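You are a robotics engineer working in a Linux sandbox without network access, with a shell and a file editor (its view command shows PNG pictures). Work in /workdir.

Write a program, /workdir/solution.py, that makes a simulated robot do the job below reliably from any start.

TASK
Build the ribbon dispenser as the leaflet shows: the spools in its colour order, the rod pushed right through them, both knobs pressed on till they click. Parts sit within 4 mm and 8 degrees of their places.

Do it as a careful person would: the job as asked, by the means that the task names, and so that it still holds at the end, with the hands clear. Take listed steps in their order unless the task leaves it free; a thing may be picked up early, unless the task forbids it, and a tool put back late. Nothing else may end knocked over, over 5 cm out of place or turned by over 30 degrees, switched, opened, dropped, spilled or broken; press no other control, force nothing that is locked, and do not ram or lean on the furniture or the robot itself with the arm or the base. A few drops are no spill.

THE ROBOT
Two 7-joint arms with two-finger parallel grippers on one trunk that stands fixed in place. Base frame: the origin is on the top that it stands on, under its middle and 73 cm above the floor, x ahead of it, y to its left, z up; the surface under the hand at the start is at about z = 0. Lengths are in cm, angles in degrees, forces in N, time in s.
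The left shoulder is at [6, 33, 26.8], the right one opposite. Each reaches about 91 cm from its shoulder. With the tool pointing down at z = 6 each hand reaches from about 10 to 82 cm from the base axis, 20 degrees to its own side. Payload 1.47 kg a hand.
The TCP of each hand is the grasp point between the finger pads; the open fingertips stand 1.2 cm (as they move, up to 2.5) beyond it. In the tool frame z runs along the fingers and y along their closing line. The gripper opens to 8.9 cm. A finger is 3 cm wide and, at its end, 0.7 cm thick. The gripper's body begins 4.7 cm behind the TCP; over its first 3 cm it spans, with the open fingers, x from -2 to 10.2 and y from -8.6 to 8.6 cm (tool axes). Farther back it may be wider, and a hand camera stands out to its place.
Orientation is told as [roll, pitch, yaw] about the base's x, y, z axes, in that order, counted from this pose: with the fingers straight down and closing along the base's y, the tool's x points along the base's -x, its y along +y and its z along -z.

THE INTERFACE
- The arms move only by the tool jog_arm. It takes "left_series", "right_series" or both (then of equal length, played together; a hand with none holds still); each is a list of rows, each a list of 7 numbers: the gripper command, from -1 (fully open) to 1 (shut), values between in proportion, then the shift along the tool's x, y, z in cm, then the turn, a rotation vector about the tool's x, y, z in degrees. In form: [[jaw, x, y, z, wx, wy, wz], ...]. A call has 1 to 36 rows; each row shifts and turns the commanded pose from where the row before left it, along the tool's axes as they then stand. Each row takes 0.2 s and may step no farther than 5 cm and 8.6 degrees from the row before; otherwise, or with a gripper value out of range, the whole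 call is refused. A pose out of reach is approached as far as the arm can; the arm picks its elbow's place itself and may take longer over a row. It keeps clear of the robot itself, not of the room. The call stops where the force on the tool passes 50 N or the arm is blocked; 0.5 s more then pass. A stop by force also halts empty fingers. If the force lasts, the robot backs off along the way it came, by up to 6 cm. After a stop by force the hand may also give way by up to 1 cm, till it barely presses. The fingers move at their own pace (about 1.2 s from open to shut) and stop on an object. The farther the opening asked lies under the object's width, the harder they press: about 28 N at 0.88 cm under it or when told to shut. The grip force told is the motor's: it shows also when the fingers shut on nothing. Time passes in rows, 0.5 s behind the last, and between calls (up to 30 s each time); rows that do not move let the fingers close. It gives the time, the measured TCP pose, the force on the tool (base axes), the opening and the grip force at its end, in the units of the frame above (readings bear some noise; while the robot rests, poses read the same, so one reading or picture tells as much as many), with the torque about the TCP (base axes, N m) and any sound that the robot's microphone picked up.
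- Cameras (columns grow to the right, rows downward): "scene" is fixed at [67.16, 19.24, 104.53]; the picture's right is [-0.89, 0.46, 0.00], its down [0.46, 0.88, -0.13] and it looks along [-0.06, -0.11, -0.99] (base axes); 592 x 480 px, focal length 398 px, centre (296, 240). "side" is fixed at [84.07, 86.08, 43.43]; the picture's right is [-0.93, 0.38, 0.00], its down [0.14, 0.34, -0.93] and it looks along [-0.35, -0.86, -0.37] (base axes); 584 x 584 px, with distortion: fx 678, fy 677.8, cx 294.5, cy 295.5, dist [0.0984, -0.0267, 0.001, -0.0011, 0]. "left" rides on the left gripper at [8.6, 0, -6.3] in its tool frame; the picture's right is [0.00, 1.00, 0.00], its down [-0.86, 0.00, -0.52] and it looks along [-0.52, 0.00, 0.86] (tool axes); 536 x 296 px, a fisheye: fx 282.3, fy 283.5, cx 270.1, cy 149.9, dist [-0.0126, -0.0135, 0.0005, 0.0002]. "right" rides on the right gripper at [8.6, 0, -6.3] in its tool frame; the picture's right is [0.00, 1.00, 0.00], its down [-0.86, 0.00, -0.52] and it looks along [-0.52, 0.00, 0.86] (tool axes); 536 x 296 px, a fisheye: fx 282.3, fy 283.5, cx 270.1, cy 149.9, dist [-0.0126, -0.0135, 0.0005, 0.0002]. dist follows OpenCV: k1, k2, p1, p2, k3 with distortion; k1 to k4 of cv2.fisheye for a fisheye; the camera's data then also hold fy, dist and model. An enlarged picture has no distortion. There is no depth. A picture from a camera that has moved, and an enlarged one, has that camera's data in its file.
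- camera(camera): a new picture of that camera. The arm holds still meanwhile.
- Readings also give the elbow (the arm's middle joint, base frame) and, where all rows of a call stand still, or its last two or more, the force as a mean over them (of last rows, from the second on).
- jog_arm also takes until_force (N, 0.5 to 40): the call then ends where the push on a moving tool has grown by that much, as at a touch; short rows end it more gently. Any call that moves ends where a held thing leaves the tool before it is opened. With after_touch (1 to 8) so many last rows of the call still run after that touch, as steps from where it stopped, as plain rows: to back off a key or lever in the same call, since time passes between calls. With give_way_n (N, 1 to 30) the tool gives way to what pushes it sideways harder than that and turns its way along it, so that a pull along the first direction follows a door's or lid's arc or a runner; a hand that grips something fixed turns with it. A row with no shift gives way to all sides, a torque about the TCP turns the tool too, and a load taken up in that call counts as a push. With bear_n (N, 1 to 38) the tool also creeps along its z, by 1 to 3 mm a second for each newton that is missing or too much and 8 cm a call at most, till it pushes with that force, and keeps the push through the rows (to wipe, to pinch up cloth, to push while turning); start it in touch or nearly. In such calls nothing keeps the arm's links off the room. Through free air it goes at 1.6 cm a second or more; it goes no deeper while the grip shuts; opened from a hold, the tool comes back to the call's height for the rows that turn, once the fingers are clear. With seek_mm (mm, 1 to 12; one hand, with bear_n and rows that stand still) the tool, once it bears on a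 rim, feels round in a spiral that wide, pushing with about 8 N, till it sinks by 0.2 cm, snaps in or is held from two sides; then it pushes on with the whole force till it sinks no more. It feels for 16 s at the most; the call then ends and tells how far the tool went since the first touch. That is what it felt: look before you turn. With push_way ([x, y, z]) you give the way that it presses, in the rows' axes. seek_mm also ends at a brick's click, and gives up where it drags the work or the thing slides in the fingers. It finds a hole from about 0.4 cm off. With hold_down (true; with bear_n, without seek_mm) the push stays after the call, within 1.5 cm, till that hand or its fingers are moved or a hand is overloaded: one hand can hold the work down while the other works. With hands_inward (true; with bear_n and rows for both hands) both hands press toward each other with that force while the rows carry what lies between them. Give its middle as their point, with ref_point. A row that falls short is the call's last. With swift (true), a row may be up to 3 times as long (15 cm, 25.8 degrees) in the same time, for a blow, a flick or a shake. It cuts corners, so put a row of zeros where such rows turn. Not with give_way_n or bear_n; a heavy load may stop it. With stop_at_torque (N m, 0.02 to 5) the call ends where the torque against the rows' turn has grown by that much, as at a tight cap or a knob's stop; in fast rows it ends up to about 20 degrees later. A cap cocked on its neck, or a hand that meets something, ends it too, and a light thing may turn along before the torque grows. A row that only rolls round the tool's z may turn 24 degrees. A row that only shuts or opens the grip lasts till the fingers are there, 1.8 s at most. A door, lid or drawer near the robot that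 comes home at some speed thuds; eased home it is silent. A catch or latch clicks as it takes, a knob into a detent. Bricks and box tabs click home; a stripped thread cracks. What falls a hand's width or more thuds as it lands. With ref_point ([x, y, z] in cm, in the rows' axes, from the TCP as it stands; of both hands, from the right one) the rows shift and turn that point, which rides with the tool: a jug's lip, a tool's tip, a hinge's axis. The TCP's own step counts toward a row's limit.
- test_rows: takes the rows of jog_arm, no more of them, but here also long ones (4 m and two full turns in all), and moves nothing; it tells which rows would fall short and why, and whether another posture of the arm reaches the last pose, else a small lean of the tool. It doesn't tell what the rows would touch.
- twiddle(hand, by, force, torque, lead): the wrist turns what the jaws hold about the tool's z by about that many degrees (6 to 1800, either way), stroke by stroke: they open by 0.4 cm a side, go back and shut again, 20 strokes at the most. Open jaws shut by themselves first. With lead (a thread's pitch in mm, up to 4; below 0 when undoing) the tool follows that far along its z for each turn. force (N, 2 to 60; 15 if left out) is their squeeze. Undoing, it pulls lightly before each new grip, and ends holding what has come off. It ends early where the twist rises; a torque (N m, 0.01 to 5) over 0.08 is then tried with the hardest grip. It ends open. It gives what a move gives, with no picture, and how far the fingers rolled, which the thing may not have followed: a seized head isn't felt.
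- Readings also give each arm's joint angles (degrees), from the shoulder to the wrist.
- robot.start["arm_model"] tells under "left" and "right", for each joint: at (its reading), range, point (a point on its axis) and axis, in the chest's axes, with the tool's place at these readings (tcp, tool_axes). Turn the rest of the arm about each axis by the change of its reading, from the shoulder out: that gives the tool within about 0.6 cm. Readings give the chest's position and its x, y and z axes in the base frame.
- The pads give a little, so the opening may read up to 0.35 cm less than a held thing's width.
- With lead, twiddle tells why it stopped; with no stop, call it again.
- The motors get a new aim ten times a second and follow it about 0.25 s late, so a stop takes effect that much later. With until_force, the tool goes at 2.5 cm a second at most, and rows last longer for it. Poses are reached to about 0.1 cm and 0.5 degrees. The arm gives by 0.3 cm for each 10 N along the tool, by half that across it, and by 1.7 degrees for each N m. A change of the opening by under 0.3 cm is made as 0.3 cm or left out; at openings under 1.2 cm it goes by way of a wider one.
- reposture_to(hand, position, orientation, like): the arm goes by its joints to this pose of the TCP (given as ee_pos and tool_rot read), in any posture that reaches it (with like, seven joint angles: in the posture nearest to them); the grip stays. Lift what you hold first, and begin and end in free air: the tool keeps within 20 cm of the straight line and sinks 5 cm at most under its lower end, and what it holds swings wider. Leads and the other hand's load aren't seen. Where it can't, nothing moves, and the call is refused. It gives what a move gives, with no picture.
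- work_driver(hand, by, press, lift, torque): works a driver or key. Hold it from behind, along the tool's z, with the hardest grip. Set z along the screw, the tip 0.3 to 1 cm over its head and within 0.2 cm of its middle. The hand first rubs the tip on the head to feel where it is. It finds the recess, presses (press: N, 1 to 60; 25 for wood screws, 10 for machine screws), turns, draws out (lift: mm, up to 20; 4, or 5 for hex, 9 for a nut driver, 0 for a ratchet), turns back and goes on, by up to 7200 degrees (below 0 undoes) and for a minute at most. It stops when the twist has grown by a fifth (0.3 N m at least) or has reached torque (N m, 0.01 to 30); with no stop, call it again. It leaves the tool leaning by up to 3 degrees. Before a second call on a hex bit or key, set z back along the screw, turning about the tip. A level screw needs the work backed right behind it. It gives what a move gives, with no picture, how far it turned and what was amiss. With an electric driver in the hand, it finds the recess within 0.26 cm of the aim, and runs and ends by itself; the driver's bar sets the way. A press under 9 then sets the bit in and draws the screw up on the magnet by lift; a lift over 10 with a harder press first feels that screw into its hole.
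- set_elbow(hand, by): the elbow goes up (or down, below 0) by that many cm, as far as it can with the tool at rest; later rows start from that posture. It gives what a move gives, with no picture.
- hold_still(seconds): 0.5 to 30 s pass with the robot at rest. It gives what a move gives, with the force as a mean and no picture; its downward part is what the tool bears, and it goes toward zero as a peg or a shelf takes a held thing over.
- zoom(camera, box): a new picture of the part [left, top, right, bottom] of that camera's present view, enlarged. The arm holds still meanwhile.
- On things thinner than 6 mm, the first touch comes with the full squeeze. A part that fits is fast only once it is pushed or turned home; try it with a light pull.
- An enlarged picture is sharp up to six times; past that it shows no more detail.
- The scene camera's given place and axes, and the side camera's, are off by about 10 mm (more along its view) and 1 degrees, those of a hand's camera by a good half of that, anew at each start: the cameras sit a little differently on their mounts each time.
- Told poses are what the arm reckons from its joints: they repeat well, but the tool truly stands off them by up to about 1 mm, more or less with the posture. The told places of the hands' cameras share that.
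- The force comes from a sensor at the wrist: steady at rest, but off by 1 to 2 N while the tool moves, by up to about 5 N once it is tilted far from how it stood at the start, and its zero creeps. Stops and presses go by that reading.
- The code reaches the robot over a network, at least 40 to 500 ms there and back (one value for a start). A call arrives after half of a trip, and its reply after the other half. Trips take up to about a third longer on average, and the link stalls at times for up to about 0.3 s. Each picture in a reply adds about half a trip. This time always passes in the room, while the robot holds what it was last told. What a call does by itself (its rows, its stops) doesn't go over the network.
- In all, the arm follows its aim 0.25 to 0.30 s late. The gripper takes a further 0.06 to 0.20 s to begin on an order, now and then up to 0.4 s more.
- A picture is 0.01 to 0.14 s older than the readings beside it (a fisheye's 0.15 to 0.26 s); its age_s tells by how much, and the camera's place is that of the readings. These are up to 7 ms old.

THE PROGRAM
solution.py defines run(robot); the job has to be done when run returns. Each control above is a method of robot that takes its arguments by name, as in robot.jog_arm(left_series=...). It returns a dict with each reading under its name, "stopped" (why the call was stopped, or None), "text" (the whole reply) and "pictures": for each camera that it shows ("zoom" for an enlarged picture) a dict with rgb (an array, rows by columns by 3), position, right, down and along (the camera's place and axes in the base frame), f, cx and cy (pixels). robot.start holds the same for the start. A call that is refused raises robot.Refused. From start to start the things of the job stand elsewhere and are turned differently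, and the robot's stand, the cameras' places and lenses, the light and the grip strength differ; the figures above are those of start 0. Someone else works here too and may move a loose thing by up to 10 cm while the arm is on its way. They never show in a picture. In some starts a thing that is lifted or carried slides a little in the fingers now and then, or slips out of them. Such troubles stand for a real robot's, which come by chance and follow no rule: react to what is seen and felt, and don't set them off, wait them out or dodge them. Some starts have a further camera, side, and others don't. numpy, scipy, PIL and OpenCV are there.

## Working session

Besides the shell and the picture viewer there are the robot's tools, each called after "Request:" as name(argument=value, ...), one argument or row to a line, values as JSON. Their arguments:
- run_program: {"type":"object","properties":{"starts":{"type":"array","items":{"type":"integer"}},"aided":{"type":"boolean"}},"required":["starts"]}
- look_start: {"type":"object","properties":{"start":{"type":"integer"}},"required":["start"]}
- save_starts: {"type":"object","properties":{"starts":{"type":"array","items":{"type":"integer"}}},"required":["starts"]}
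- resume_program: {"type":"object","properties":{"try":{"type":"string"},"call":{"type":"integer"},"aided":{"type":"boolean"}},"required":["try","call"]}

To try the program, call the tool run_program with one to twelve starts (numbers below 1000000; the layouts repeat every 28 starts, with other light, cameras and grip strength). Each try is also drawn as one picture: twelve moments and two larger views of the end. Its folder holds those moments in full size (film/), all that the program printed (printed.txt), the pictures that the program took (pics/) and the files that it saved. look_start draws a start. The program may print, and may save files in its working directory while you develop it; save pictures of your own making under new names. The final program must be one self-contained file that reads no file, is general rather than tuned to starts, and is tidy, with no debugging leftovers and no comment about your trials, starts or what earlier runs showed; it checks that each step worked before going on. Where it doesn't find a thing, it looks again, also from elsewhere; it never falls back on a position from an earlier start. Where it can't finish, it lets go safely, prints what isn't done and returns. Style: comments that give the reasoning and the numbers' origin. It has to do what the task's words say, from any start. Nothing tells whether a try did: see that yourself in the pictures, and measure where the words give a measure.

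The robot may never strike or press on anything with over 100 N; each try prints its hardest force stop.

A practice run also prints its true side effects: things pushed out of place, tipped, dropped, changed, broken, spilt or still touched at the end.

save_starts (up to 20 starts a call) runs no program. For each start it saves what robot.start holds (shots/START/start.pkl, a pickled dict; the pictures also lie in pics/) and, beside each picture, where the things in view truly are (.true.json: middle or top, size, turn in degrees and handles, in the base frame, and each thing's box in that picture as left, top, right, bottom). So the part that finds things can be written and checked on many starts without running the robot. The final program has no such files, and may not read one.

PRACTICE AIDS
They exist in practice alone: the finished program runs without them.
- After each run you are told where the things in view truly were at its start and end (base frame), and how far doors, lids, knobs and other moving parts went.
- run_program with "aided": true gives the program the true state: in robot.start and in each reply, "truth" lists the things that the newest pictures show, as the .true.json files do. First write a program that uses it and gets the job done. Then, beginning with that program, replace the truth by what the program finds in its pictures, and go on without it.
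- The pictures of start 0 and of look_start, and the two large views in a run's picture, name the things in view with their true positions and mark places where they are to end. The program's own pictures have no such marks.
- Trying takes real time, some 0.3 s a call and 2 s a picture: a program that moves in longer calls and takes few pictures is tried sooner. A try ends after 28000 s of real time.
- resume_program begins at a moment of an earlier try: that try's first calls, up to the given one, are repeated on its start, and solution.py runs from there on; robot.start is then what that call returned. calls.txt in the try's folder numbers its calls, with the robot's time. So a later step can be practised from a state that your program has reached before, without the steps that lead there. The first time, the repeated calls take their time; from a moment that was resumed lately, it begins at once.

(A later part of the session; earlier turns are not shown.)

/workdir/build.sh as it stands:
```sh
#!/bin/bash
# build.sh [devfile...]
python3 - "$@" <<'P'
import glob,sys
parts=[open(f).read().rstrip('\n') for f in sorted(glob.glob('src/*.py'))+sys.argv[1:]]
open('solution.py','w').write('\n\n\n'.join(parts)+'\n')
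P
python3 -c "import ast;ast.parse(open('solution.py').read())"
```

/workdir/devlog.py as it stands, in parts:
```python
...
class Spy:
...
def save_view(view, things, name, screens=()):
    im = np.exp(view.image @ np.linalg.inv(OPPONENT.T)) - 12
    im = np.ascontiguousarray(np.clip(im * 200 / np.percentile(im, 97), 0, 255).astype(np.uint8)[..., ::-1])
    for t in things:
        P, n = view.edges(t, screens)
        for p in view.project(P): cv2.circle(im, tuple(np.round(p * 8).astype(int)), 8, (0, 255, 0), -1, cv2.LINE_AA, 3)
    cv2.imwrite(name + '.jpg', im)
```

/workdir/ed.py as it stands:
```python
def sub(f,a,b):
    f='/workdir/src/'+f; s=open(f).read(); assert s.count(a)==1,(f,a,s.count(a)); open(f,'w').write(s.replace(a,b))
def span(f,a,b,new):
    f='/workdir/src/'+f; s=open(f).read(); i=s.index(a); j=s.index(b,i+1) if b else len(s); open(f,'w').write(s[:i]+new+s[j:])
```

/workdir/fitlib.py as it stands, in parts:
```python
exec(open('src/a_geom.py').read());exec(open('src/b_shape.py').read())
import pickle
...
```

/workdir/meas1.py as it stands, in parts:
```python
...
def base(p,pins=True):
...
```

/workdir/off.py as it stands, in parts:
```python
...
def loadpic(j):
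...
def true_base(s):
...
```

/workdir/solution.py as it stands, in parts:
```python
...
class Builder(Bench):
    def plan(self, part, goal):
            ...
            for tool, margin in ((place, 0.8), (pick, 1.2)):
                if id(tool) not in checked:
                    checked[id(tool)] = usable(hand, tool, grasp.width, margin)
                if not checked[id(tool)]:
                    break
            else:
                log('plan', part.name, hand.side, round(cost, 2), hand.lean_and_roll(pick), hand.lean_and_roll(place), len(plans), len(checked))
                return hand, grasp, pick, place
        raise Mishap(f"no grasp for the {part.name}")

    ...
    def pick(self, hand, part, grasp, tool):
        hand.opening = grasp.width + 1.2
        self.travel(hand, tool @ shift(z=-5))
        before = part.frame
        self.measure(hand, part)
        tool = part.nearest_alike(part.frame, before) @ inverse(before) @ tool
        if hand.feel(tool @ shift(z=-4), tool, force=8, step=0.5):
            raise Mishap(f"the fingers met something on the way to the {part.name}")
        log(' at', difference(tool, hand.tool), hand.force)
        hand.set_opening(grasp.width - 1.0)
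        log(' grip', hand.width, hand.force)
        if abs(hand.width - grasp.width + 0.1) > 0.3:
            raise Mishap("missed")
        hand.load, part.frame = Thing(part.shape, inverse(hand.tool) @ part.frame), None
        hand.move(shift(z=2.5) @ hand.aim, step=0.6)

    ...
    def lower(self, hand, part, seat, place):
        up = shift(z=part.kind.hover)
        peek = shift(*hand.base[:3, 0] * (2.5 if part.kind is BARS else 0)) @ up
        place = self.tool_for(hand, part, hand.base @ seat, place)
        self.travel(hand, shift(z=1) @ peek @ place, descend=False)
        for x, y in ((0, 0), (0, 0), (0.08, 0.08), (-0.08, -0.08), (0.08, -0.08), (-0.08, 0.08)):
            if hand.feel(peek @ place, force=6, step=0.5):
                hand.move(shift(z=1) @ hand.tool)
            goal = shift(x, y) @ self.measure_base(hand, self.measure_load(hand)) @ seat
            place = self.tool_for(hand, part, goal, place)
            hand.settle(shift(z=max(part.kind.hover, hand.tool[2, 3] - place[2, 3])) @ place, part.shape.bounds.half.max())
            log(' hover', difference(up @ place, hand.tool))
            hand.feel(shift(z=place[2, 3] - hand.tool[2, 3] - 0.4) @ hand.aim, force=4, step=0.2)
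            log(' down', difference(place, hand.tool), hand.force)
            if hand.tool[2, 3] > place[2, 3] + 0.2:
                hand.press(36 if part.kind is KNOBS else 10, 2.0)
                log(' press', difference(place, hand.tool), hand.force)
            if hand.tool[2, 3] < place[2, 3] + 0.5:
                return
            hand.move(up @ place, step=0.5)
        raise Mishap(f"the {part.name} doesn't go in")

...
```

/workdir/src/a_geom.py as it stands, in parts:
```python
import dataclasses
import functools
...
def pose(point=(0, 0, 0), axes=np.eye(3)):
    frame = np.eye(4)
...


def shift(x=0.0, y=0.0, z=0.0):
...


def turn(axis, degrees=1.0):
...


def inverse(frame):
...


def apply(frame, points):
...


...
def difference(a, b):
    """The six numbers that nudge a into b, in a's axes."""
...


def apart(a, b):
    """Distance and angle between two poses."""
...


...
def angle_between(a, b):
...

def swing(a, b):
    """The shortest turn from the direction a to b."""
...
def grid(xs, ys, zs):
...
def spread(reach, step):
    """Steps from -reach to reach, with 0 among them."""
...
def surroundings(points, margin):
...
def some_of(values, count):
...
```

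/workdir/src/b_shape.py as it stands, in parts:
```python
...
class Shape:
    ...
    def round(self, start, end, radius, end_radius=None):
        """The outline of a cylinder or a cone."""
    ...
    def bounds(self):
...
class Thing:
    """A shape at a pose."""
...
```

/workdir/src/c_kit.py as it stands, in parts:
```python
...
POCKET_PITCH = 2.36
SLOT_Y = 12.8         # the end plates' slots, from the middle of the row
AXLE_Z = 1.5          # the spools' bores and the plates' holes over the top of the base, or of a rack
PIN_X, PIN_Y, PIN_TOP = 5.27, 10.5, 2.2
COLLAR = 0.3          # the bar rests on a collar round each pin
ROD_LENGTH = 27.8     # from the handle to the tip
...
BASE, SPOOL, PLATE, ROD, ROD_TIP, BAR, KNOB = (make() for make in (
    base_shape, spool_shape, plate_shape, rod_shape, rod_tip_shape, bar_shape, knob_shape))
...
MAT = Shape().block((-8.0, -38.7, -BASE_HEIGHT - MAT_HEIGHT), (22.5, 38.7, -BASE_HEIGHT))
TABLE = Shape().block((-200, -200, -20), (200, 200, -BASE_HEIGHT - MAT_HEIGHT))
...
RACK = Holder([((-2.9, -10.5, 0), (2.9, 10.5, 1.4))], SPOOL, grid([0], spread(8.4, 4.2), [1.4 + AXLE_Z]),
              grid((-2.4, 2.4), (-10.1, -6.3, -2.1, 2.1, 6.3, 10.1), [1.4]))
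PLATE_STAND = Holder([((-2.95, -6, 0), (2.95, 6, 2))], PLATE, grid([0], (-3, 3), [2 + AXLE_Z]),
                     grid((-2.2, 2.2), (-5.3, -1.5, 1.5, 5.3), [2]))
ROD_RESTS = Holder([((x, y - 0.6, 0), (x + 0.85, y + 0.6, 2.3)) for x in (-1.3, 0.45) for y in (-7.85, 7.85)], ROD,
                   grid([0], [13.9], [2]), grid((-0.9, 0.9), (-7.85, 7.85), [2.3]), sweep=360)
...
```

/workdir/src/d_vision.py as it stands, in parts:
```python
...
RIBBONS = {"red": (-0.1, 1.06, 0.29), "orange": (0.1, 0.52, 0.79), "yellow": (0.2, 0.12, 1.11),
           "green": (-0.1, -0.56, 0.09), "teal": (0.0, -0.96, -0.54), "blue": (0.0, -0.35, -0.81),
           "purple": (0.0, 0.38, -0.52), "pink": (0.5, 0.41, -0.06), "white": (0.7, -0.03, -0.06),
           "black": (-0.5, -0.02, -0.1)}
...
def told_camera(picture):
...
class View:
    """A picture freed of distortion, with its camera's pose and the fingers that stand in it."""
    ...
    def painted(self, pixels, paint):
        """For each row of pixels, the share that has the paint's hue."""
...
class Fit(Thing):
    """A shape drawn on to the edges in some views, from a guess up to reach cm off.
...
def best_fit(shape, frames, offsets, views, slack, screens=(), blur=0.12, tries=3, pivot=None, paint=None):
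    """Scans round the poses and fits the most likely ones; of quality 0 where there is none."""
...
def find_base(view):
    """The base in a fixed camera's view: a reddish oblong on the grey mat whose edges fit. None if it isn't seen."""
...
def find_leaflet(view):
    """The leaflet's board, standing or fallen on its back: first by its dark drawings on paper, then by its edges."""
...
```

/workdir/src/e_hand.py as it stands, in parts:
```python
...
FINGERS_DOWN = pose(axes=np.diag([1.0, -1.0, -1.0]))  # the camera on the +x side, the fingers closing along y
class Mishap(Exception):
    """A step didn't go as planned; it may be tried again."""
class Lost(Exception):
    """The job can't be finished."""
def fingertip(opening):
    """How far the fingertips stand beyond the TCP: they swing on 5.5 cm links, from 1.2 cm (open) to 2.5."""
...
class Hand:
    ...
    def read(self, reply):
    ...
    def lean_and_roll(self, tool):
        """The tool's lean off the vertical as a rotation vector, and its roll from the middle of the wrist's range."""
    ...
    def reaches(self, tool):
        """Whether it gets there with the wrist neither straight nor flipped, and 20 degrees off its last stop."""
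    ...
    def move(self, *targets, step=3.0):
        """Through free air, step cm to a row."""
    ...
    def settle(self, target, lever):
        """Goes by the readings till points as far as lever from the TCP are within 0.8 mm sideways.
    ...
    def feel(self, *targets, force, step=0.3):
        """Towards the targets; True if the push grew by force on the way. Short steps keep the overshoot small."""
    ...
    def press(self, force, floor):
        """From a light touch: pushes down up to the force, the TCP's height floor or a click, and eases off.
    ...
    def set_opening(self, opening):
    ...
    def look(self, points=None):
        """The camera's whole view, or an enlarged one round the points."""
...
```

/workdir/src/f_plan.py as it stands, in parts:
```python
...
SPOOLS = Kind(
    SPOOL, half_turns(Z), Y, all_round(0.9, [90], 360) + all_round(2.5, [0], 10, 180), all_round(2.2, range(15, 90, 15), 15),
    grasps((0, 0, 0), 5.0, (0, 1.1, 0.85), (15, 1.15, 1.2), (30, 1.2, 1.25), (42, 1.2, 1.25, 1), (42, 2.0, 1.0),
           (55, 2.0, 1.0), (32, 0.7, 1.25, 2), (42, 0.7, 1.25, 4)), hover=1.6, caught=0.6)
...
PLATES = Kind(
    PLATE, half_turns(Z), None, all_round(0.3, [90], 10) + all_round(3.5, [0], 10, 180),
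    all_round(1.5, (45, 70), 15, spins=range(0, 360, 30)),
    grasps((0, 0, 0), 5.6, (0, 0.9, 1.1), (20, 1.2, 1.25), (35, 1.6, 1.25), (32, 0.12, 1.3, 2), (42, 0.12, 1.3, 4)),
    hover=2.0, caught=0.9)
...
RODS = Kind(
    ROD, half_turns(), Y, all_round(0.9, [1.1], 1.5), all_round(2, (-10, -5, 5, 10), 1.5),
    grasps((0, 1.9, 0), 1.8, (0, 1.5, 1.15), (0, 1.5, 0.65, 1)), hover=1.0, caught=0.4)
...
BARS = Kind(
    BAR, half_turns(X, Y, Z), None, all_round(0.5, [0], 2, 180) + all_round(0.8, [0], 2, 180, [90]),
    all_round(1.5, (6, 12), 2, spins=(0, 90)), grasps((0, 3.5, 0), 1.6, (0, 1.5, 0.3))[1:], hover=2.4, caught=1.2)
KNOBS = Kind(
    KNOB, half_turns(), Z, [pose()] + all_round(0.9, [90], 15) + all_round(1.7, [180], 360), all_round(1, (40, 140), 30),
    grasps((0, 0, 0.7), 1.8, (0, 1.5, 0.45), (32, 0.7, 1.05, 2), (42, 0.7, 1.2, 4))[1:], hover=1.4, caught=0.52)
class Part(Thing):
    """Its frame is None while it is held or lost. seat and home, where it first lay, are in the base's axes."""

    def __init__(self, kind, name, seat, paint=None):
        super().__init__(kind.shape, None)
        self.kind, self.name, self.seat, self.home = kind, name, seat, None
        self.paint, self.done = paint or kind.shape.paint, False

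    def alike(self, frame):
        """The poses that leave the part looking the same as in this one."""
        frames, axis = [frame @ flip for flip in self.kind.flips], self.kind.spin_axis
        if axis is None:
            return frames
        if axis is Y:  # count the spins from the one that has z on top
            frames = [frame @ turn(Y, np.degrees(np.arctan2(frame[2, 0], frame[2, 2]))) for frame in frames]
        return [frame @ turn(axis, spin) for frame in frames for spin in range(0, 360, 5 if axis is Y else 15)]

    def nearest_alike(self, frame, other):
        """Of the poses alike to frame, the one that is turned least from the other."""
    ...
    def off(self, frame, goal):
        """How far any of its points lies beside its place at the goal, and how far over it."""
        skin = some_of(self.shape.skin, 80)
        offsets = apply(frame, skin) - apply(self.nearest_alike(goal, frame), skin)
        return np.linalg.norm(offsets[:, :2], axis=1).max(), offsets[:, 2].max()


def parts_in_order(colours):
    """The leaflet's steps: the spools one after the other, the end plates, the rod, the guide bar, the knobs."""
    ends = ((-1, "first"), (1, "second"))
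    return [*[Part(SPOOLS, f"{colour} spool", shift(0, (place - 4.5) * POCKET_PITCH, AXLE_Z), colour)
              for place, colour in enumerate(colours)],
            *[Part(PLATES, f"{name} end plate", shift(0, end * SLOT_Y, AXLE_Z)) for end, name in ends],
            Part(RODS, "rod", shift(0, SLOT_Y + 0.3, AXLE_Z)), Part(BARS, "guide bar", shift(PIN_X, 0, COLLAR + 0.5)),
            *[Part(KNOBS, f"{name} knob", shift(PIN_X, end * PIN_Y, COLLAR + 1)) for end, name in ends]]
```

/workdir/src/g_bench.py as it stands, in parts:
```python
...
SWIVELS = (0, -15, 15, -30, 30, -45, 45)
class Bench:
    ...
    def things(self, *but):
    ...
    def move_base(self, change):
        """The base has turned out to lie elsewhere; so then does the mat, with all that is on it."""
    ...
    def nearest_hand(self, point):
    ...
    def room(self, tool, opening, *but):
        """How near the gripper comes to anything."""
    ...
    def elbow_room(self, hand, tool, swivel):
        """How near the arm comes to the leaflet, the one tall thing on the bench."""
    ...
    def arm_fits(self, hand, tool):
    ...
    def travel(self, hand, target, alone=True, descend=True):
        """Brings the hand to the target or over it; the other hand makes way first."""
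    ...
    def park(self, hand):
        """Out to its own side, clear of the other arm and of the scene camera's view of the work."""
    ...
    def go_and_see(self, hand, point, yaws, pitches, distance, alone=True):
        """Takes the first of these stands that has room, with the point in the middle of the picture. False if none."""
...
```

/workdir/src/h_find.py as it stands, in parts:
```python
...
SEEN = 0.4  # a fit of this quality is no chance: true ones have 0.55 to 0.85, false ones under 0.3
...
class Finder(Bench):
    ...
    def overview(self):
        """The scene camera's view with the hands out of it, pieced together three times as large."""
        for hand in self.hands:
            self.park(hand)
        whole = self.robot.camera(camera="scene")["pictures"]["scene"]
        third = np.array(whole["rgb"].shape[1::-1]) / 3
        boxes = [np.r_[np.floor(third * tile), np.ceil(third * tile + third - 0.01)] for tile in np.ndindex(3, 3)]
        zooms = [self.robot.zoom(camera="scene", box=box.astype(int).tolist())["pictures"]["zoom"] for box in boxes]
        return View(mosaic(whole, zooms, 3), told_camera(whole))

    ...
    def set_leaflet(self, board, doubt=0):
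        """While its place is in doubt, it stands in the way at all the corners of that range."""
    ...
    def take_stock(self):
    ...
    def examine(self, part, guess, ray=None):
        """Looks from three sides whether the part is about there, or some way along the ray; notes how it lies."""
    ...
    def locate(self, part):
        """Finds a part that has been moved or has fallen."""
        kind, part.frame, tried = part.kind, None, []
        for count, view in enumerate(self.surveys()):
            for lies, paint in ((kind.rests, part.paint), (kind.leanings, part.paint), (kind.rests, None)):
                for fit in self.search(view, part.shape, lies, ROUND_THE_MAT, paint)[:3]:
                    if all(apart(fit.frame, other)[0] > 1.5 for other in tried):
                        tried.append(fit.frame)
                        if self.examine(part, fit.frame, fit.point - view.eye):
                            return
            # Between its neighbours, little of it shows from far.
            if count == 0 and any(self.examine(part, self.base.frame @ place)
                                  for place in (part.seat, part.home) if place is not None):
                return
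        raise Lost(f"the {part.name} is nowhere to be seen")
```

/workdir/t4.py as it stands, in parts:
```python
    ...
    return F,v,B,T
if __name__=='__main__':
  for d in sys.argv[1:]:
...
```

```bash
cd /workdir && cat > src/i_job.py <<'E'
# --------------------------------------------------------------------------------------------------
# Building
# --------------------------------------------------------------------------------------------------

# Where to aim, in units of what a chamfer takes up: twice straight at the place, then at six points round it.
AIMS = [(0, 0)] * 2 + [(np.cos(angle), np.sin(angle)) for angle in np.radians([90, 270, 30, 210, 150, 330])]
LIGHT_TOUCH = 4   # N: above the sensor's error in motion, below the 6 N at which the mat begins to slide
FIRM_TOUCH = 9    # N: slides a part down a chamfer
CLICK_FORCE = 43  # N: push fits take up to about 35 N; the arm stops itself at 50
LOCKED_BY = {SPOOLS: RODS, PLATES: RODS, BARS: KNOBS}


class Builder(Finder):

    # ---- Choosing a grasp

    def plan(self, part, goal):
        """The hand, the grasp, and the tool's poses for taking the part and for setting it at the goal; or None."""
        def options(hand, frame, grasp):
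            tools = [frame @ grasp.tool for frame in part.alike(frame)]
            return [(angle_between(tool[:3, 2], -Z), hand.lean_and_roll(tool)[1], tool) for tool in tools
                    if tool[2, 2] < -0.5 and hand.reaches(tool)]

        def usable(hand, tool, width, margin):
            if id(tool) not in checked:
                checked[id(tool)] = (
                    self.room(tool, width, part) > 0.1 and self.arm_fits(hand, tool)
                    and all(self.arm_fits(hand, shift(z=up) @ tool @ shift(z=-back)) for up, back in ((5, 0), (0, 5)))
                    and all(self.room(tool @ shift(z=-back), width + margin, part) > 0.1 for back in (0, 1.5, 3, 5)))
            return checked[id(tool)]

        plans, checked = [], {}
        far_end = apply(goal, ROD_LENGTH * Y) if part.kind is RODS else part.point
        open_side = self.base.frame[:3, :3] @ part.open_side
        for hand, grasp in itertools.product(self.hands, part.kind.grasps):
            # Best are the nearer hand, upright fingers, a wrist far from its stops and a camera with a free view.
            cost = grasp.cost + np.linalg.norm(far_end - hand.shoulder) / 10
            plans += [(cost + (lean0 + lean1) / 10 + abs(roll1 - roll0) / 120 + (max(abs(roll0), abs(roll1)) / 150) ** 4
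                       - 0.7 * place[:3, 0] @ open_side, hand, grasp, pick, place)
                      for (lean0, roll0, pick), (lean1, roll1, place)
                      in itertools.product(options(hand, part.frame, grasp), options(hand, goal, grasp))]
        for cost, hand, grasp, pick, place in sorted(plans, key=lambda plan: plan[0]):
            if usable(hand, place, grasp.width, 0.6) and usable(hand, pick, grasp.width, 1.2):
                log('plan', part.name, hand.side, cost, hand.lean_and_roll(pick), hand.lean_and_roll(place), len(plans), len(checked))
                return hand, grasp, pick, place
        return None

    def tool_for(self, hand, part, goal, near):
        """The tool's pose, near the given one, that brings the held part to the goal."""
        return part.nearest_alike(goal, near @ hand.load.frame) @ inverse(hand.load.frame)

    # ---- Close looks

    def measure(self, hand, part, doubt):
        """The part's exact place, from just over it. One view tells depth poorly: doubt is that of its known height."""
        skin = apply(part.frame, part.shape.skin)
        view = hand.look(surroundings(skin[np.linalg.norm((skin - hand.tool[:3, 3])[:, :2], axis=1) < 11], 0.7))
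        fit = best_fit(part.shape, [part.frame], grid(spread(1, 0.1), spread(1, 0.1), spread(doubt, 0.2)), [view],
                       (0.5, 0.5, doubt, 0.3, 0.3, 3), self.things(part), blur=0.08, pivot=pose(part.point))
        log('measure', part.name, fit.quality, fit.point, difference(part.frame, fit.frame))
        if fit.quality < SEEN:
            raise Mishap(f"the {part.name} isn't where it should be")
        part.frame = fit.frame

    def measure_load(self, hand, tilt=24):
        """How the held part sits. Between the flat pads it can only slide, or turn about their closing line."""
        load = hand.load
        view = hand.look(apply(hand.tool, np.vstack([apply(load.frame, load.shape.skin), grid((-1, 5), (-3, 3), (0, 5))])))
        held, pivot = hand.tool @ load.frame, hand.tool @ shift(z=1.5)
        slack = np.array([0.3, 0.08, 0.3, 0.3, tilt / 8, 0.3])
        fit = Fit(load.shape, held, [view], slack * (1, 1, 0.03, 1, 1, 1), self.things(), 0.15, pivot)
        slid = best_fit(load.shape, [pivot @ turn(Y, angle) @ inverse(pivot) @ held for angle in spread(tilt, 2)],
                        grid(spread(1.5, 0.1), [0], spread(1.5, 0.1)) @ hand.tool[:3, :3].T, [view], slack,
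                        self.things(), blur=0.08, pivot=pivot)
        log(' load', fit.quality, difference(pivot, fit.frame @ inverse(held) @ pivot), slid.quality, difference(pivot, slid.frame @ inverse(held) @ pivot), hand.width)
        if slid.quality > fit.quality + (0.02 if apart(slid.frame, fit.frame)[0] > 0.2 else 0.08):
            fit = slid
        if fit.quality < SEEN or not hand.holding:
            raise Mishap("the held part isn't seen between the fingers")
        load.frame = inverse(hand.tool) @ fit.frame
        return view

    def measure_base(self, hand, views, doubt=0.02):
        """The base has play in its cleats and the mat may creep: its place anew, and its heading, in doubt by so much."""
        screens = self.things(self.base) + ([Thing(hand.load.shape, hand.tool @ hand.load.frame)] if hand.load else [])
        slack, pivot = (0.05, 0.05, 1e-4, 1e-4, 1e-4, doubt), pose(hand.tool[:3, 3])
        fit = Fit(BASE, hand.base, views, slack, screens, 0.07, pivot)
        moved = best_fit(BASE, [pivot @ turn(Z, spin) @ inverse(pivot) @ hand.base for spin in spread(2 * doubt, 0.25)],
                         grid(spread(0.6, 0.04), spread(0.6, 0.04), [0]), views, slack, screens, blur=0.03, pivot=pivot)
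        log(' base', fit.quality, fit.count, difference(hand.base, fit.frame)[[0, 1, 5]], moved.quality, difference(hand.base, moved.frame)[[0, 1, 5]])
        if moved.quality > fit.quality + 0.03:
            fit = moved
        if fit.quality > SEEN:
            self.move_base(fit.frame @ inverse(hand.base))
        elif fit.quality < 0.2 and fit.count > 80:
            raise Mishap("the base isn't where it was")

    # ---- Taking and setting down

    def pick(self, hand, part, grasp, tool):
        hand.opening = grasp.width + 1.2
        self.travel(hand, tool @ shift(z=-5))
        before = part.frame
        self.measure(hand, part, 0.02)
        tool = part.nearest_alike(part.frame, before) @ inverse(before) @ tool
        stopped = (hand.feel(tool @ shift(z=-4), tool @ shift(z=-0.6), force=6, step=0.5)
                   or hand.feel(tool, force=6, step=0.2))
        log(' at', stopped, difference(tool, hand.tool), hand.force)
        if apart(hand.tool, tool)[0] > 0.4:
            raise Mishap(f"the fingers met something on the way to the {part.name}")
        if stopped:  # on the mat
            hand.move(shift(z=0.15) @ hand.tool)
        hand.set_opening(grasp.width - 1.0)
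        log(' grip', hand.width, hand.force)
        if not -0.4 < hand.width - grasp.width < 0.2:  # the pads give
            hand.set_opening(grasp.width + 1.2)
            raise Mishap(f"the fingers missed the {part.name}")
        hand.load, part.frame = Thing(part.shape, inverse(hand.tool) @ part.frame), None

    def lift(self, hand, part):
        if hand.feel(shift(z=2.5) @ hand.aim, force=FIRM_TOUCH + 3, step=0.5):
            self.let_go(hand, part)
            raise Mishap(f"the {part.name} is stuck")

    def lower(self, hand, part, seat, place):
        """Sets the held part into its pocket or on to its pins: by sight, and then by feel."""
        def height():
            return part.off(hand.tool @ hand.load.frame, hand.base @ seat)[1]

        up, lever = shift(z=part.kind.hover), part.shape.bounds.half.max()
        place = self.tool_for(hand, part, hand.base @ seat, place)
        self.travel(hand, shift(z=1.5) @ up @ place)
        for x, y in AIMS:
            if hand.feel(up @ place, force=6, step=0.4):  # it has slid down in the fingers
                hand.move(shift(z=0.7) @ hand.tool)
            self.measure_base(hand, [self.measure_load(hand), hand.look()])
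            goal = hand.base @ shift(0.13 * x, 0.13 * y) @ seat @ turn(Z, 0.5 * x * np.sign(y))
            place = self.tool_for(hand, part, goal, place)
            hand.settle(up @ place, lever)
            log(' hover', difference(up @ place, hand.tool))
            touched = hand.feel(shift(z=-0.3 - part.kind.hover) @ hand.aim, force=LIGHT_TOUCH, step=0.15)
            log(' down', touched, height(), difference(place, hand.tool), hand.force)
            if height() > 0.2:
                hand.press(FIRM_TOUCH - LIGHT_TOUCH, floor=place[2, 3] + 0.2)
                self.measure_load(hand)
                log(' pressed', height())
            elif not touched:
                self.measure_load(hand)
            if height() < part.kind.caught:
                return
        raise Mishap(f"the {part.name} doesn't go in")

    def let_go(self, hand, part):
        part.frame, hand.load = hand.tool @ hand.load.frame, None
        hand.set_opening(hand.width + 0.65)
        hand.move(hand.tool @ shift(z=-5), step=1.0)

    # ---- The rod

    def rod_place(self, base, rod, frame):
        """Where the rod's handle and its tip are, from the mouth of the first hole: y is outward along the axis."""
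        return apply(inverse(base @ rod.seat) @ frame, [0 * Y, -ROD_LENGTH * Y])

    def point_rod(self, hand, tip):
        """Notes that the held rod points at this place."""
        hand.load.frame = hand.load.frame @ swing(-Y, apply(inverse(hand.tool @ hand.load.frame), tip))

    def sight_tip(self, hand, rod):
        """The rod's tip is out of its own hand's sight, so the other hand looks how it stands to the first hole."""
        helper, plate = next(other for other in self.hands if other is not hand), self.parts[self.parts.index(rod) - 1]
        tip = helper.base @ inverse(hand.base) @ hand.tool @ hand.load.frame @ shift(y=-ROD_LENGTH)
        views = [helper.look(surroundings(tip[:3, 3] - tip[:3, 1], 2.5))
                 for yaws, pitches in (((30, 15, 45, 150), (20, 5)), ((100, 80, 120, 150), (0, -15)))
                 if self.go_and_see(helper, tip[:3, 3], self.yaws(*yaws), pitches, 19, alone=False)]
        self.park(helper)
        if len(views) < 2:
            return
        hole = best_fit(PLATE, [helper.base @ plate.seat], grid(*[spread(0.3, 0.06)] * 3), views,
                        (0.1, 0.1, 0.1, 0.3, 0.3, 0.3), self.things(plate), blur=0.05)
        seen = best_fit(ROD_TIP, [tip], grid(spread(1, 0.1), spread(0.5, 0.1), spread(2, 0.1)) @ tip[:3, :3].T, views,
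                        (0.2, 0.2, 0.2, 0.1, 0.1, 0.1), self.things(), blur=0.06)
        log(' tip', hole.quality, difference(helper.base @ plate.seat, hole.frame)[:3], seen.quality, difference(tip, seen.frame)[:3])
        for k, view in enumerate(views): save_view(view, [hole, seen], f'tip{self.robot.n}_{k}')
        if min(hole.quality, seen.quality) > SEEN:
            self.point_rod(hand, (hand.base @ plate.seat)[:3, 3] + seen.point - hole.point)

    def thread(self, hand, rod, place):
        """Pushes the rod through the row, a hand's width at a time, till its handle meets the plate."""
        def ends():
            return self.rod_place(hand.base, rod, hand.tool @ hand.load.frame)

        def tool(out, x=0, z=0):
            """With the handle on the axis and that far out, and the tip that far aside."""
            goal = hand.base @ rod.seat @ shift(y=out) @ swing(-Y, np.array([x, -ROD_LENGTH, z]))
            return self.tool_for(hand, rod, goal, place)

        clear, misses = ROD_LENGTH + 1.2, 0
        handle, tip = ends()
        if not (tip[1] < 0 < handle[1] + 0.5 and np.hypot(tip[0], tip[2]) < 1.5):
            self.lift(hand, rod)
            self.travel(hand, tool(clear + 1))
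            hand.move(tool(clear), step=0.3)
        while ends()[0][1] > 0.2:
            self.measure_load(hand, tilt=0.01)  # the gleam on the shaft would feign a tilt
            (_, out, _), tip = ends()
            if tip[1] > 0:
                hand.settle(tool(clear), 10)
                self.sight_tip(hand, rod)
            elif tip[2] < -0.2:  # the holes bear it up
                self.point_rod(hand, apply(hand.base @ rod.seat, (*tip[:2], -0.2)))
            aim = 0.3 * np.array(AIMS[misses % len(AIMS)])
            end, step = (max(out - 8.5, 0.8), 0.2) if out > 1.2 else (-0.1, 0.06)
            blocked = hand.feel(tool(max(out, ends()[0][1]), *aim), tool(end, *aim), force=LIGHT_TOUCH + misses / 4, step=step)
            log(' push', blocked, ends().round(2).tolist(), hand.force)
            if blocked and ends()[0][1] > 0.2:
                misses += 1
                hand.move(hand.tool @ hand.load.frame @ shift(y=1) @ inverse(hand.load.frame), step=0.3)
                if misses > 12:
                    raise Mishap("the rod doesn't go through")

    # ---- One part from its place to its seat

    def carry(self, part):
        """To its seat or, where no grasp serves both places, to a free place from which it can be taken anew."""
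        if any(other.done and other.kind is LOCKED_BY.get(part.kind) for other in self.parts):
            raise Lost(f"the {part.name} sits askew and is locked in")
        for seat in [part.seat, *self.free_places(part)]:
            if plan := self.plan(part, self.base.frame @ seat):
                hand, grasp, tool, place = plan
                self.pick(hand, part, grasp, tool)
                if part.kind is RODS and seat is part.seat:
                    self.thread(hand, part, place)
                else:
                    self.lift(hand, part)
                    self.lower(hand, part, seat, place)
                self.let_go(hand, part)
                part.frame = part.nearest_alike(hand.base @ seat, part.frame)
                return self.measure(hand, part, part.kind.caught)
        raise Mishap(f"no grasp for the {part.name}")

    def free_places(self, part):
        """Where parts of its kind lay at first and none lies now."""
        kin = [other for other in self.parts if other.kind is part.kind]
        taken = [other.point for other in kin if other.frame is not None]
        return [other.home for other in sorted(kin, key=lambda other: other is not part) if other.home is not None
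                and all(np.linalg.norm((self.base.frame @ other.home)[:3, 3] - point) > 1.5 for point in taken)]

    def caught(self, part):
        """Whether it stands in its seat, though perhaps not all the way down."""
        beside, over = part.off(part.frame, self.base.frame @ part.seat)
        log(' off', part.name, beside, over)
        return beside < 0.35 and over < part.kind.caught + 0.1

    def press_home(self, part, force):
        """With shut fingers on its top; their height tells whether it is down."""
        hand = self.nearest_hand(part.point)
        top = apply(hand.base @ part.seat, part.shape.painted.mean(0) * (1, 1, 0)
                    + (part.shape.bounds.centre + part.shape.bounds.half) * Z)
        tools = [pose(top + fingertip(0) * Z) @ turn(Z, yaw) @ FINGERS_DOWN for yaw in self.yaws(0, 180)]
        tool = min(filter(hand.reaches, tools), key=lambda tool: abs(hand.lean_and_roll(tool)[1]), default=tools[0])
        hand.opening = 0
        self.travel(hand, shift(z=2.5) @ tool)
        hand.set_opening(0)
        hand.feel(shift(z=-0.5) @ tool, force=LIGHT_TOUCH, step=0.2)
        log(' top', hand.tool[2, 3] - tool[2, 3], hand.force)
        if hand.tool[2, 3] < tool[2, 3] + part.kind.caught + 0.1:
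            hand.press(force - LIGHT_TOUCH, floor=tool[2, 3] - 0.5)
        over = hand.tool[2, 3] - tool[2, 3]
        log(' top', over, hand.clicks)
        hand.move(shift(z=4) @ tool, step=1.0)
        if abs(over) > 0.3:
            raise Mishap(f"the {part.name} isn't home")

    def install(self, part, sure=True):
        clicks = sum(hand.clicks for hand in self.hands)
        for attempt in range(7):
            log('==', part.name, attempt, 'call', self.robot.n, 't', self.robot.t)
            try:
                if not sure or part.frame is None:
                    self.locate(part)
                if not self.caught(part):
                    self.carry(part)
                if not self.caught(part):
                    raise Mishap(f"the {part.name} isn't in its place yet")
                if part.kind is KNOBS:
                    self.press_home(part, CLICK_FORCE)
                    if sum(hand.clicks for hand in self.hands) == clicks:
                        self.press_home(part, CLICK_FORCE + 3)
                elif part.kind is BARS or part.off(part.frame, self.base.frame @ part.seat)[1] > 0.25:
                    self.press_home(part, FIRM_TOUCH + 3 * attempt)
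                part.frame, part.done = self.base.frame @ part.seat, True
                return
            except (Mishap, self.robot.Refused) as mishap:
                log('MISHAP', mishap, self.robot.n)
                print(f"{part.name}: {mishap}")
                self.free_hands(part)
                sure = False
        raise Lost(f"the {part.name} can't be put in its place")

    def free_hands(self, part):
        """After a mishap: sets down what is still held, and rises out of the work."""
        for hand in self.hands:
            with contextlib.suppress(Mishap, self.robot.Refused):
                if hand.load and hand.holding and part.kind is not RODS:
                    self.lift(hand, part)
                    for seat in self.free_places(part)[:1]:
                        self.lower(hand, part, seat, hand.tool)
            with contextlib.suppress(Mishap, self.robot.Refused):
                if hand.load and hand.holding:
                    hand.feel(shift(z=-hand.tool[2, 3]) @ hand.tool, force=LIGHT_TOUCH)
            with contextlib.suppress(Mishap, self.robot.Refused):
                if hand.load:
                    self.let_go(hand, part)
                elif hand not in self.away:
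                    hand.move(hand.tool @ shift(z=-4), step=1.0)

    # ---- The whole job

    def inspect(self, parts):
        """Looks along the base, takes its pose anew, and gives those of the parts that aren't seen in their seats."""
        hand, views = self.nearest_hand(apply(self.base.frame, ROD_LENGTH * Y)), []
        for y, yaw in ((-9, -35), (0, 0), (9, 35)):
            spot = apply(hand.base, (2, y, 1))
            if self.go_and_see(hand, spot, self.yaws(yaw, 0, -70, -110), (0, -20), 22):
                views.append(hand.look(apply(hand.base, grid((-4, 7), (y - 7, y + 7), [1]))))
        self.measure_base(hand, views, doubt=0.5)
        doubtful = []
        for part in parts:
            goal = hand.base @ part.seat
            fit = Fit(part.shape, goal, views, (0.2, 0.2, 0.2, 1, 1, 1), self.things(part))
            log(' inspect', part.name, fit.quality, fit.count, part.off(fit.frame, goal))
            if fit.quality < SEEN or max(part.off(fit.frame, goal)) > 0.3:
                doubtful.append(part)
        return doubtful

    def build(self):
        """In the leaflet's order, with a look at the work before the rod, after it, and at the end."""
        rod = next(index for index, part in enumerate(self.parts) if part.kind is RODS)
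        for stage in (self.parts[:rod], [self.parts[rod]], self.parts):
            for part in stage:
                if not part.done:
                    self.install(part)
            for part in self.inspect(stage):
                part.done = False
                self.install(part, sure=False)


def run(robot):
    robot = Spy(robot)
    builder = Builder(robot)
    try:
        builder.take_stock()
        builder.build()
    except (Lost, Mishap, robot.Refused) as trouble:
        print(f"Stopped: {trouble}")
    for hand in builder.hands:
        with contextlib.suppress(Mishap, robot.Refused):
            builder.park(hand)
    left = [part.name for part in builder.parts if not part.done] if builder.parts else ["all of it"]
    print(f"Not done: {', '.join(left)}." if left else "The dispenser is built.")
    log('END', robot.n, robot.t, [h.clicks for h in builder.hands])
E
python3 - <<'E'
exec(open('/workdir/ed.py').read())
sub('a_geom.py','import dataclasses','import contextlib\nimport dataclasses')
sub('f_plan.py','''    """Its frame is None while it is held or lost. seat and home, where it first lay, are in the base's axes."""

    def __init__(self, kind, name, seat, paint=None):
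        super().__init__(kind.shape, None)
        self.kind, self.name, self.seat, self.home = kind, name, seat, None
''','''    """Its frame is None while it is held or lost.

    In the base's axes are its seat, its home, where it first lay, and the side from which its seat is best seen.
    """

    def __init__(self, kind, name, seat, open_side, paint=None):
        super().__init__(kind.shape, None)
        self.kind, self.name, self.seat, self.open_side, self.home = kind, name, seat, open_side, None
''')
sub('f_plan.py','''        """How far any of its points lies beside its place at the goal, and how far over it."""
        skin = some_of(self.shape.skin, 80)
        offsets = apply(frame, skin) - apply(self.nearest_alike(goal, frame), skin)
''','''        """How far any of its painted points lies beside its place at the goal, and how far over it."""
        offsets = apply(frame, self.shape.painted) - apply(self.nearest_alike(goal, frame), self.shape.painted)
''')
span('f_plan.py','''    return [*[Part(SPOOLS''',None,'''    return [*[Part(SPOOLS, f"{colour} spool", shift(0, (place - 4.5) * POCKET_PITCH, AXLE_Z), Y, colour)
              for place, colour in enumerate(colours)],
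            *[Part(PLATES, f"{name} end plate", shift(0, end * SLOT_Y, AXLE_Z), end * Y) for end, name in ends],
            Part(RODS, "rod", shift(0, SLOT_Y + 0.3, AXLE_Z), -Y),
            Part(BARS, "guide bar", shift(PIN_X, 0, COLLAR + 0.5), X),
            *[Part(KNOBS, f"{name} knob", shift(PIN_X, end * PIN_Y, COLLAR + 1), X) for end, name in ends]]
''')
sub('h_find.py','''        """Finds a part that has been moved or has fallen."""
        kind, part.frame, tried = part.kind, None, []
''','''        """Finds a part that may have been moved or have fallen."""
        kind, last, part.frame, tried = part.kind, part.frame, None, []
        if last is not None and self.examine(part, last):
            return
''')
E
cat > t5.py <<'E'
# offline planner test
exec(open('t4.py').read().split("if __name__")[0])
class Fake:
    def __init__(s,n): s.start=pickle.load(open(f'shots/{n}/start.pkl','rb'))
    def camera(s,camera): return s.start
def bench(s):
    b=Builder(Fake(s)); B,T=true_base(s); b.base.frame=B; b.ground=[Thing(MAT,B),Thing(TABLE,B)]
    p=b.robot.start['pictures']['scene']; v=View(p,told_camera(p))
    for d in glob.glob(f'runs/01[45]_start{s}'):
        p=loadpic(sorted(j for j in glob.glob(d+'/pics/*scene.json'))[1]); v=View(p,told_camera(p))
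    l=find_leaflet(v)
    if l: b.set_leaflet(B@inverse(find_base(v).frame)@l.frame)
    else: print('no leaflet')
    for h in b.hands: h.base=B
    b.parts=parts_in_order(list(RIBBONS)); used=set()
    for p in b.parts:
        key,off={SPOOLS:(p.paint+' ribbon',(0,0,0)),PLATES:('plate',(0,0,.1)),RODS:('rod',(0,-12.75,0)),BARS:('bar',(0,0,0)),KNOBS:('knob',(0,0,.9))}[p.kind]
        T0=json.load(open('shots/0/pics/000_scene.true.json'))['things'];B0=true_base(0)[0]
        i,t=[(i,t) for i,t in enumerate(T0) if key in t['name'] and i not in used][0];used.add(i)
        p.home=inverse(B0)@pose(np.subtract(t['centre'],off));p.frame=B@p.home
    b.holders=[Thing(h.shape,B@shift(x,y,-2.2)) for h,x,y in ((RACK,16.3,-27),(RACK,16.3,27),(PLATE_STAND,3,-27),(ROD_RESTS,12.9,-1.2))]
    return b
if __name__=='__main__':
  for s in map(int,sys.argv[1:]):
    b=bench(s);print('start',s)
    def log(*a): print(a[1],a[2],'%.1f'%a[3],a[4][0][:2].round(),round(a[4][1]),a[5][0][:2].round(),round(a[5][1]),a[6:],end=' ')
    for p in b.parts:
        t=time.time();r=b.plan(p,b.base.frame@p.seat);p.frame=b.base.frame@p.seat
        if r: print('elbow',[round(max(b.elbow_room(r[0],x,w) for w in SWIVELS),1).item() if b.leaflet and max(b.elbow_room(r[0],x,w) for w in SWIVELS)<2.69 else '-' for x in r[2:]],'%.0fs'%(time.time()-t))
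        else: print(p.name,'NONE')
E
python3 t5.py 1 3 10
```

```text
start 1
red spool right 5.2 [ 0. -0.] 80 [ 0. -0.] 59 (15026, 2) elbow ['-', '-'] 1s
orange spool left 6.1 [ 0. -0.] 98 [ 0. -0.] 141 (11531, 2) elbow ['-', '-'] 1s
yellow spool right 5.3 [ 0. -0.] 90 [ 0. -0.] 54 (13772, 2) elbow ['-', '-'] 1s
green spool left 6.1 [ 0. -0.] 107 [ 0. -0.] 137 (13982, 2) elbow ['-', '-'] 1s
teal spool right 5.3 [ 0. -0.] 76 [ 0. -0.] 49 (15503, 2) elbow ['-', '-'] 1s
blue spool left 5.9 [ 0. -0.] 89 [ 0. -0.] 134 (12814, 2) elbow ['-', '-'] 1s
purple spool right 5.5 [ 0. -0.] 94 [ 0. -0.] 45 (11459, 2) elbow ['-', '-'] 1s
pink spool left 5.8 [ 0. -0.] 94 [ 0. -0.] 129 (14509, 2) elbow ['-', '-'] 1s
white spool right 5.4 [ 0. -0.] 85 [ 0. -0.] 41 (12113, 2) elbow ['-', '-'] 1s
black spool left 5.7 [ 0. -0.] 103 [ 0. -0.] 124 (15309, 2) elbow ['-', '-'] 1s
first end plate right 4.3 [ 0. -0.] -91 [ 0. -0.] -117 (44, 2) elbow ['-', '-'] 0s
second end plate right 4.2 [ 0. -0.] 79 [ 0. -0.] 38 (40, 2) elbow ['-', '-'] 0s
rod left 3.6 [ 0. -0.] -67 [ 0. -0.] -60 (1607, 2) elbow ['-', '-'] 0s
guide bar right 6.8 [ 0. -0.] 57 [ 0. -0.] 49 (8, 2) elbow ['-', '-'] 0s
first knob left 4.4 [ 0. -0.] 47 [ 0. -0.] 48 (2016, 2) elbow ['-', '-'] 0s
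second knob left 4.3 [ 0. -0.] 38 [ 0. -0.] 31 (1698, 2) elbow ['-', '-'] 0s
start 3
red spool right 8.6 [ 7. -7.] 130 [ 0. -0.] 131 (3535, 2) elbow ['-', '-'] 0s
orange spool right 6.3 [ 0. -0.] 87 [ 0. -0.] 129 (11445, 2) elbow ['-', '-'] 1s
yellow spool right 14.9 [-21. -21.] -46 [-21. -21.] -54 (2174, 109) elbow [2.7, '-'] 1s
green spool right 6.1 [ 0. -0.] 96 [ 0. -0.] 125 (12148, 2) elbow ['-', '-'] 1s
teal spool right 7.3 [ 0. -0.] 127 [ 0. -0.] 122 (4917, 2) elbow ['-', '-'] 0s
blue spool left 5.2 [ 0. -0.] -15 [ 0. -0.] 5 (14755, 3) elbow ['-', '-'] 1s
purple spool right 17.7 [-27. -33.] -45 [-30. -30.] -63 (1565, 162) elbow [2.3, '-'] 1s
pink spool left 5.6 [ 0. -0.] -14 [ 0. -0.] 6 (16870, 3) elbow ['-', '-'] 1s
white spool right 14.1 [-21. -21.] 132 [-21. -21.] 110 (3431, 108) elbow ['-', '-'] 1s
black spool right 5.8 [ 0. -0.] 91 [ 0. -0.] 109 (18380, 2) elbow ['-', '-'] 1s
first end plate right 6.7 [ 0. -0.] -38 [ 0. -0.] -47 (24, 2) elbow [1.7, '-'] 0s
second end plate right 7.1 [ 0. -0.] 138 [ 0. -0.] 105 (24, 2) elbow ['-', '-'] 0s
rod left 3.2 [ 0. -0.] -6 [ 0. -0.] 7 (2162, 2) elbow ['-', '-'] 0s
guide bar right 7.0 [ 0. -0.] -65 [ 0. -0.] -58 (4, 2) elbow ['-', '-'] 0s
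first knob right 4.7 [ 0. -0.] 33 [ 0. -0.] 38 (1465, 2) elbow ['-', '-'] 0s
second knob left 4.3 [ 0. -0.] 74 [ 0. -0.] 76 (2556, 2) elbow ['-', '-'] 0s
start 10
red spool right 8.6 [ 7. -7.] 130 [ 0. -0.] 131 (3535, 2) elbow ['-', '-'] 0s
orange spool right 6.3 [ 0. -0.] 87 [ 0. -0.] 129 (11478, 2) elbow ['-', '-'] 1s
yellow spool right 14.9 [-21. -21.] -46 [-21. -21.] -54 (2174, 109) elbow [1.8, '-'] 1s
green spool right 6.1 [ 0. -0.] 96 [ 0. -0.] 125 (12225, 2) elbow ['-', '-'] 1s
teal spool right 7.3 [ 0. -0.] 127 [ 0. -0.] 122 (4917, 2) elbow ['-', '-'] 1s
blue spool left 5.2 [ 0. -0.] -15 [ 0. -0.] 5 (14755, 3) elbow ['-', '-'] 1s
purple spool right 17.7 [-27. -33.] -45 [-30. -30.] -63 (1565, 162) elbow [1.3, '-'] 1s
pink spool left 5.6 [ 0. -0.] -14 [ 0. -0.] 6 (16870, 3) elbow ['-', '-'] 1s
white spool right 14.1 [-21. -21.] 132 [-21. -21.] 110 (3431, 108) elbow ['-', '-'] 1s
black spool right 5.8 [ 0. -0.] 91 [ 0. -0.] 109 (18371, 2) elbow ['-', '-'] 1s
first end plate right 6.7 [ 0. -0.] -38 [ 0. -0.] -47 (24, 2) elbow ['-', '-'] 0s
second end plate right 7.1 [ 0. -0.] 138 [ 0. -0.] 105 (24, 2) elbow ['-', '-'] 0s
rod left 3.2 [ 0. -0.] -6 [ 0. -0.] 7 (2162, 2) elbow ['-', '-'] 0s
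guide bar right 7.0 [ 0. -0.] -65 [ 0. -0.] -58 (4, 2) elbow ['-', '-'] 0s
first knob right 4.7 [ 0. -0.] 33 [ 0. -0.] 38 (1465, 2) elbow ['-', '-'] 0s
second knob left 4.3 [ 0. -0.] 74 [ 0. -0.] 76 (2556, 2) elbow ['-', '-'] 0s
```

```bash
cd /workdir && ./build.sh devlog.py && python3 -c "
import ast,builtins
src=open('solution.py').read();t=ast.parse(src)
defined=set(dir(builtins))
for n in ast.walk(t):
    if isinstance(n,(ast.FunctionDef,ast.ClassDef)):defined.add(n.name)
    elif isinstance(n,ast.Name) and isinstance(n.ctx,ast.Store):defined.add(n.id)
    elif isinstance(n,ast.arg):defined.add(n.arg)
    elif isinstance(n,ast.alias):defined.add(n.asname or n.name)
    elif isinstance(n,ast.ExceptHandler) and n.name:defined.add(n.name)
print({n.id for n in ast.walk(t) if isinstance(n,ast.Name)}-defined)
"
```

```text
set()
```

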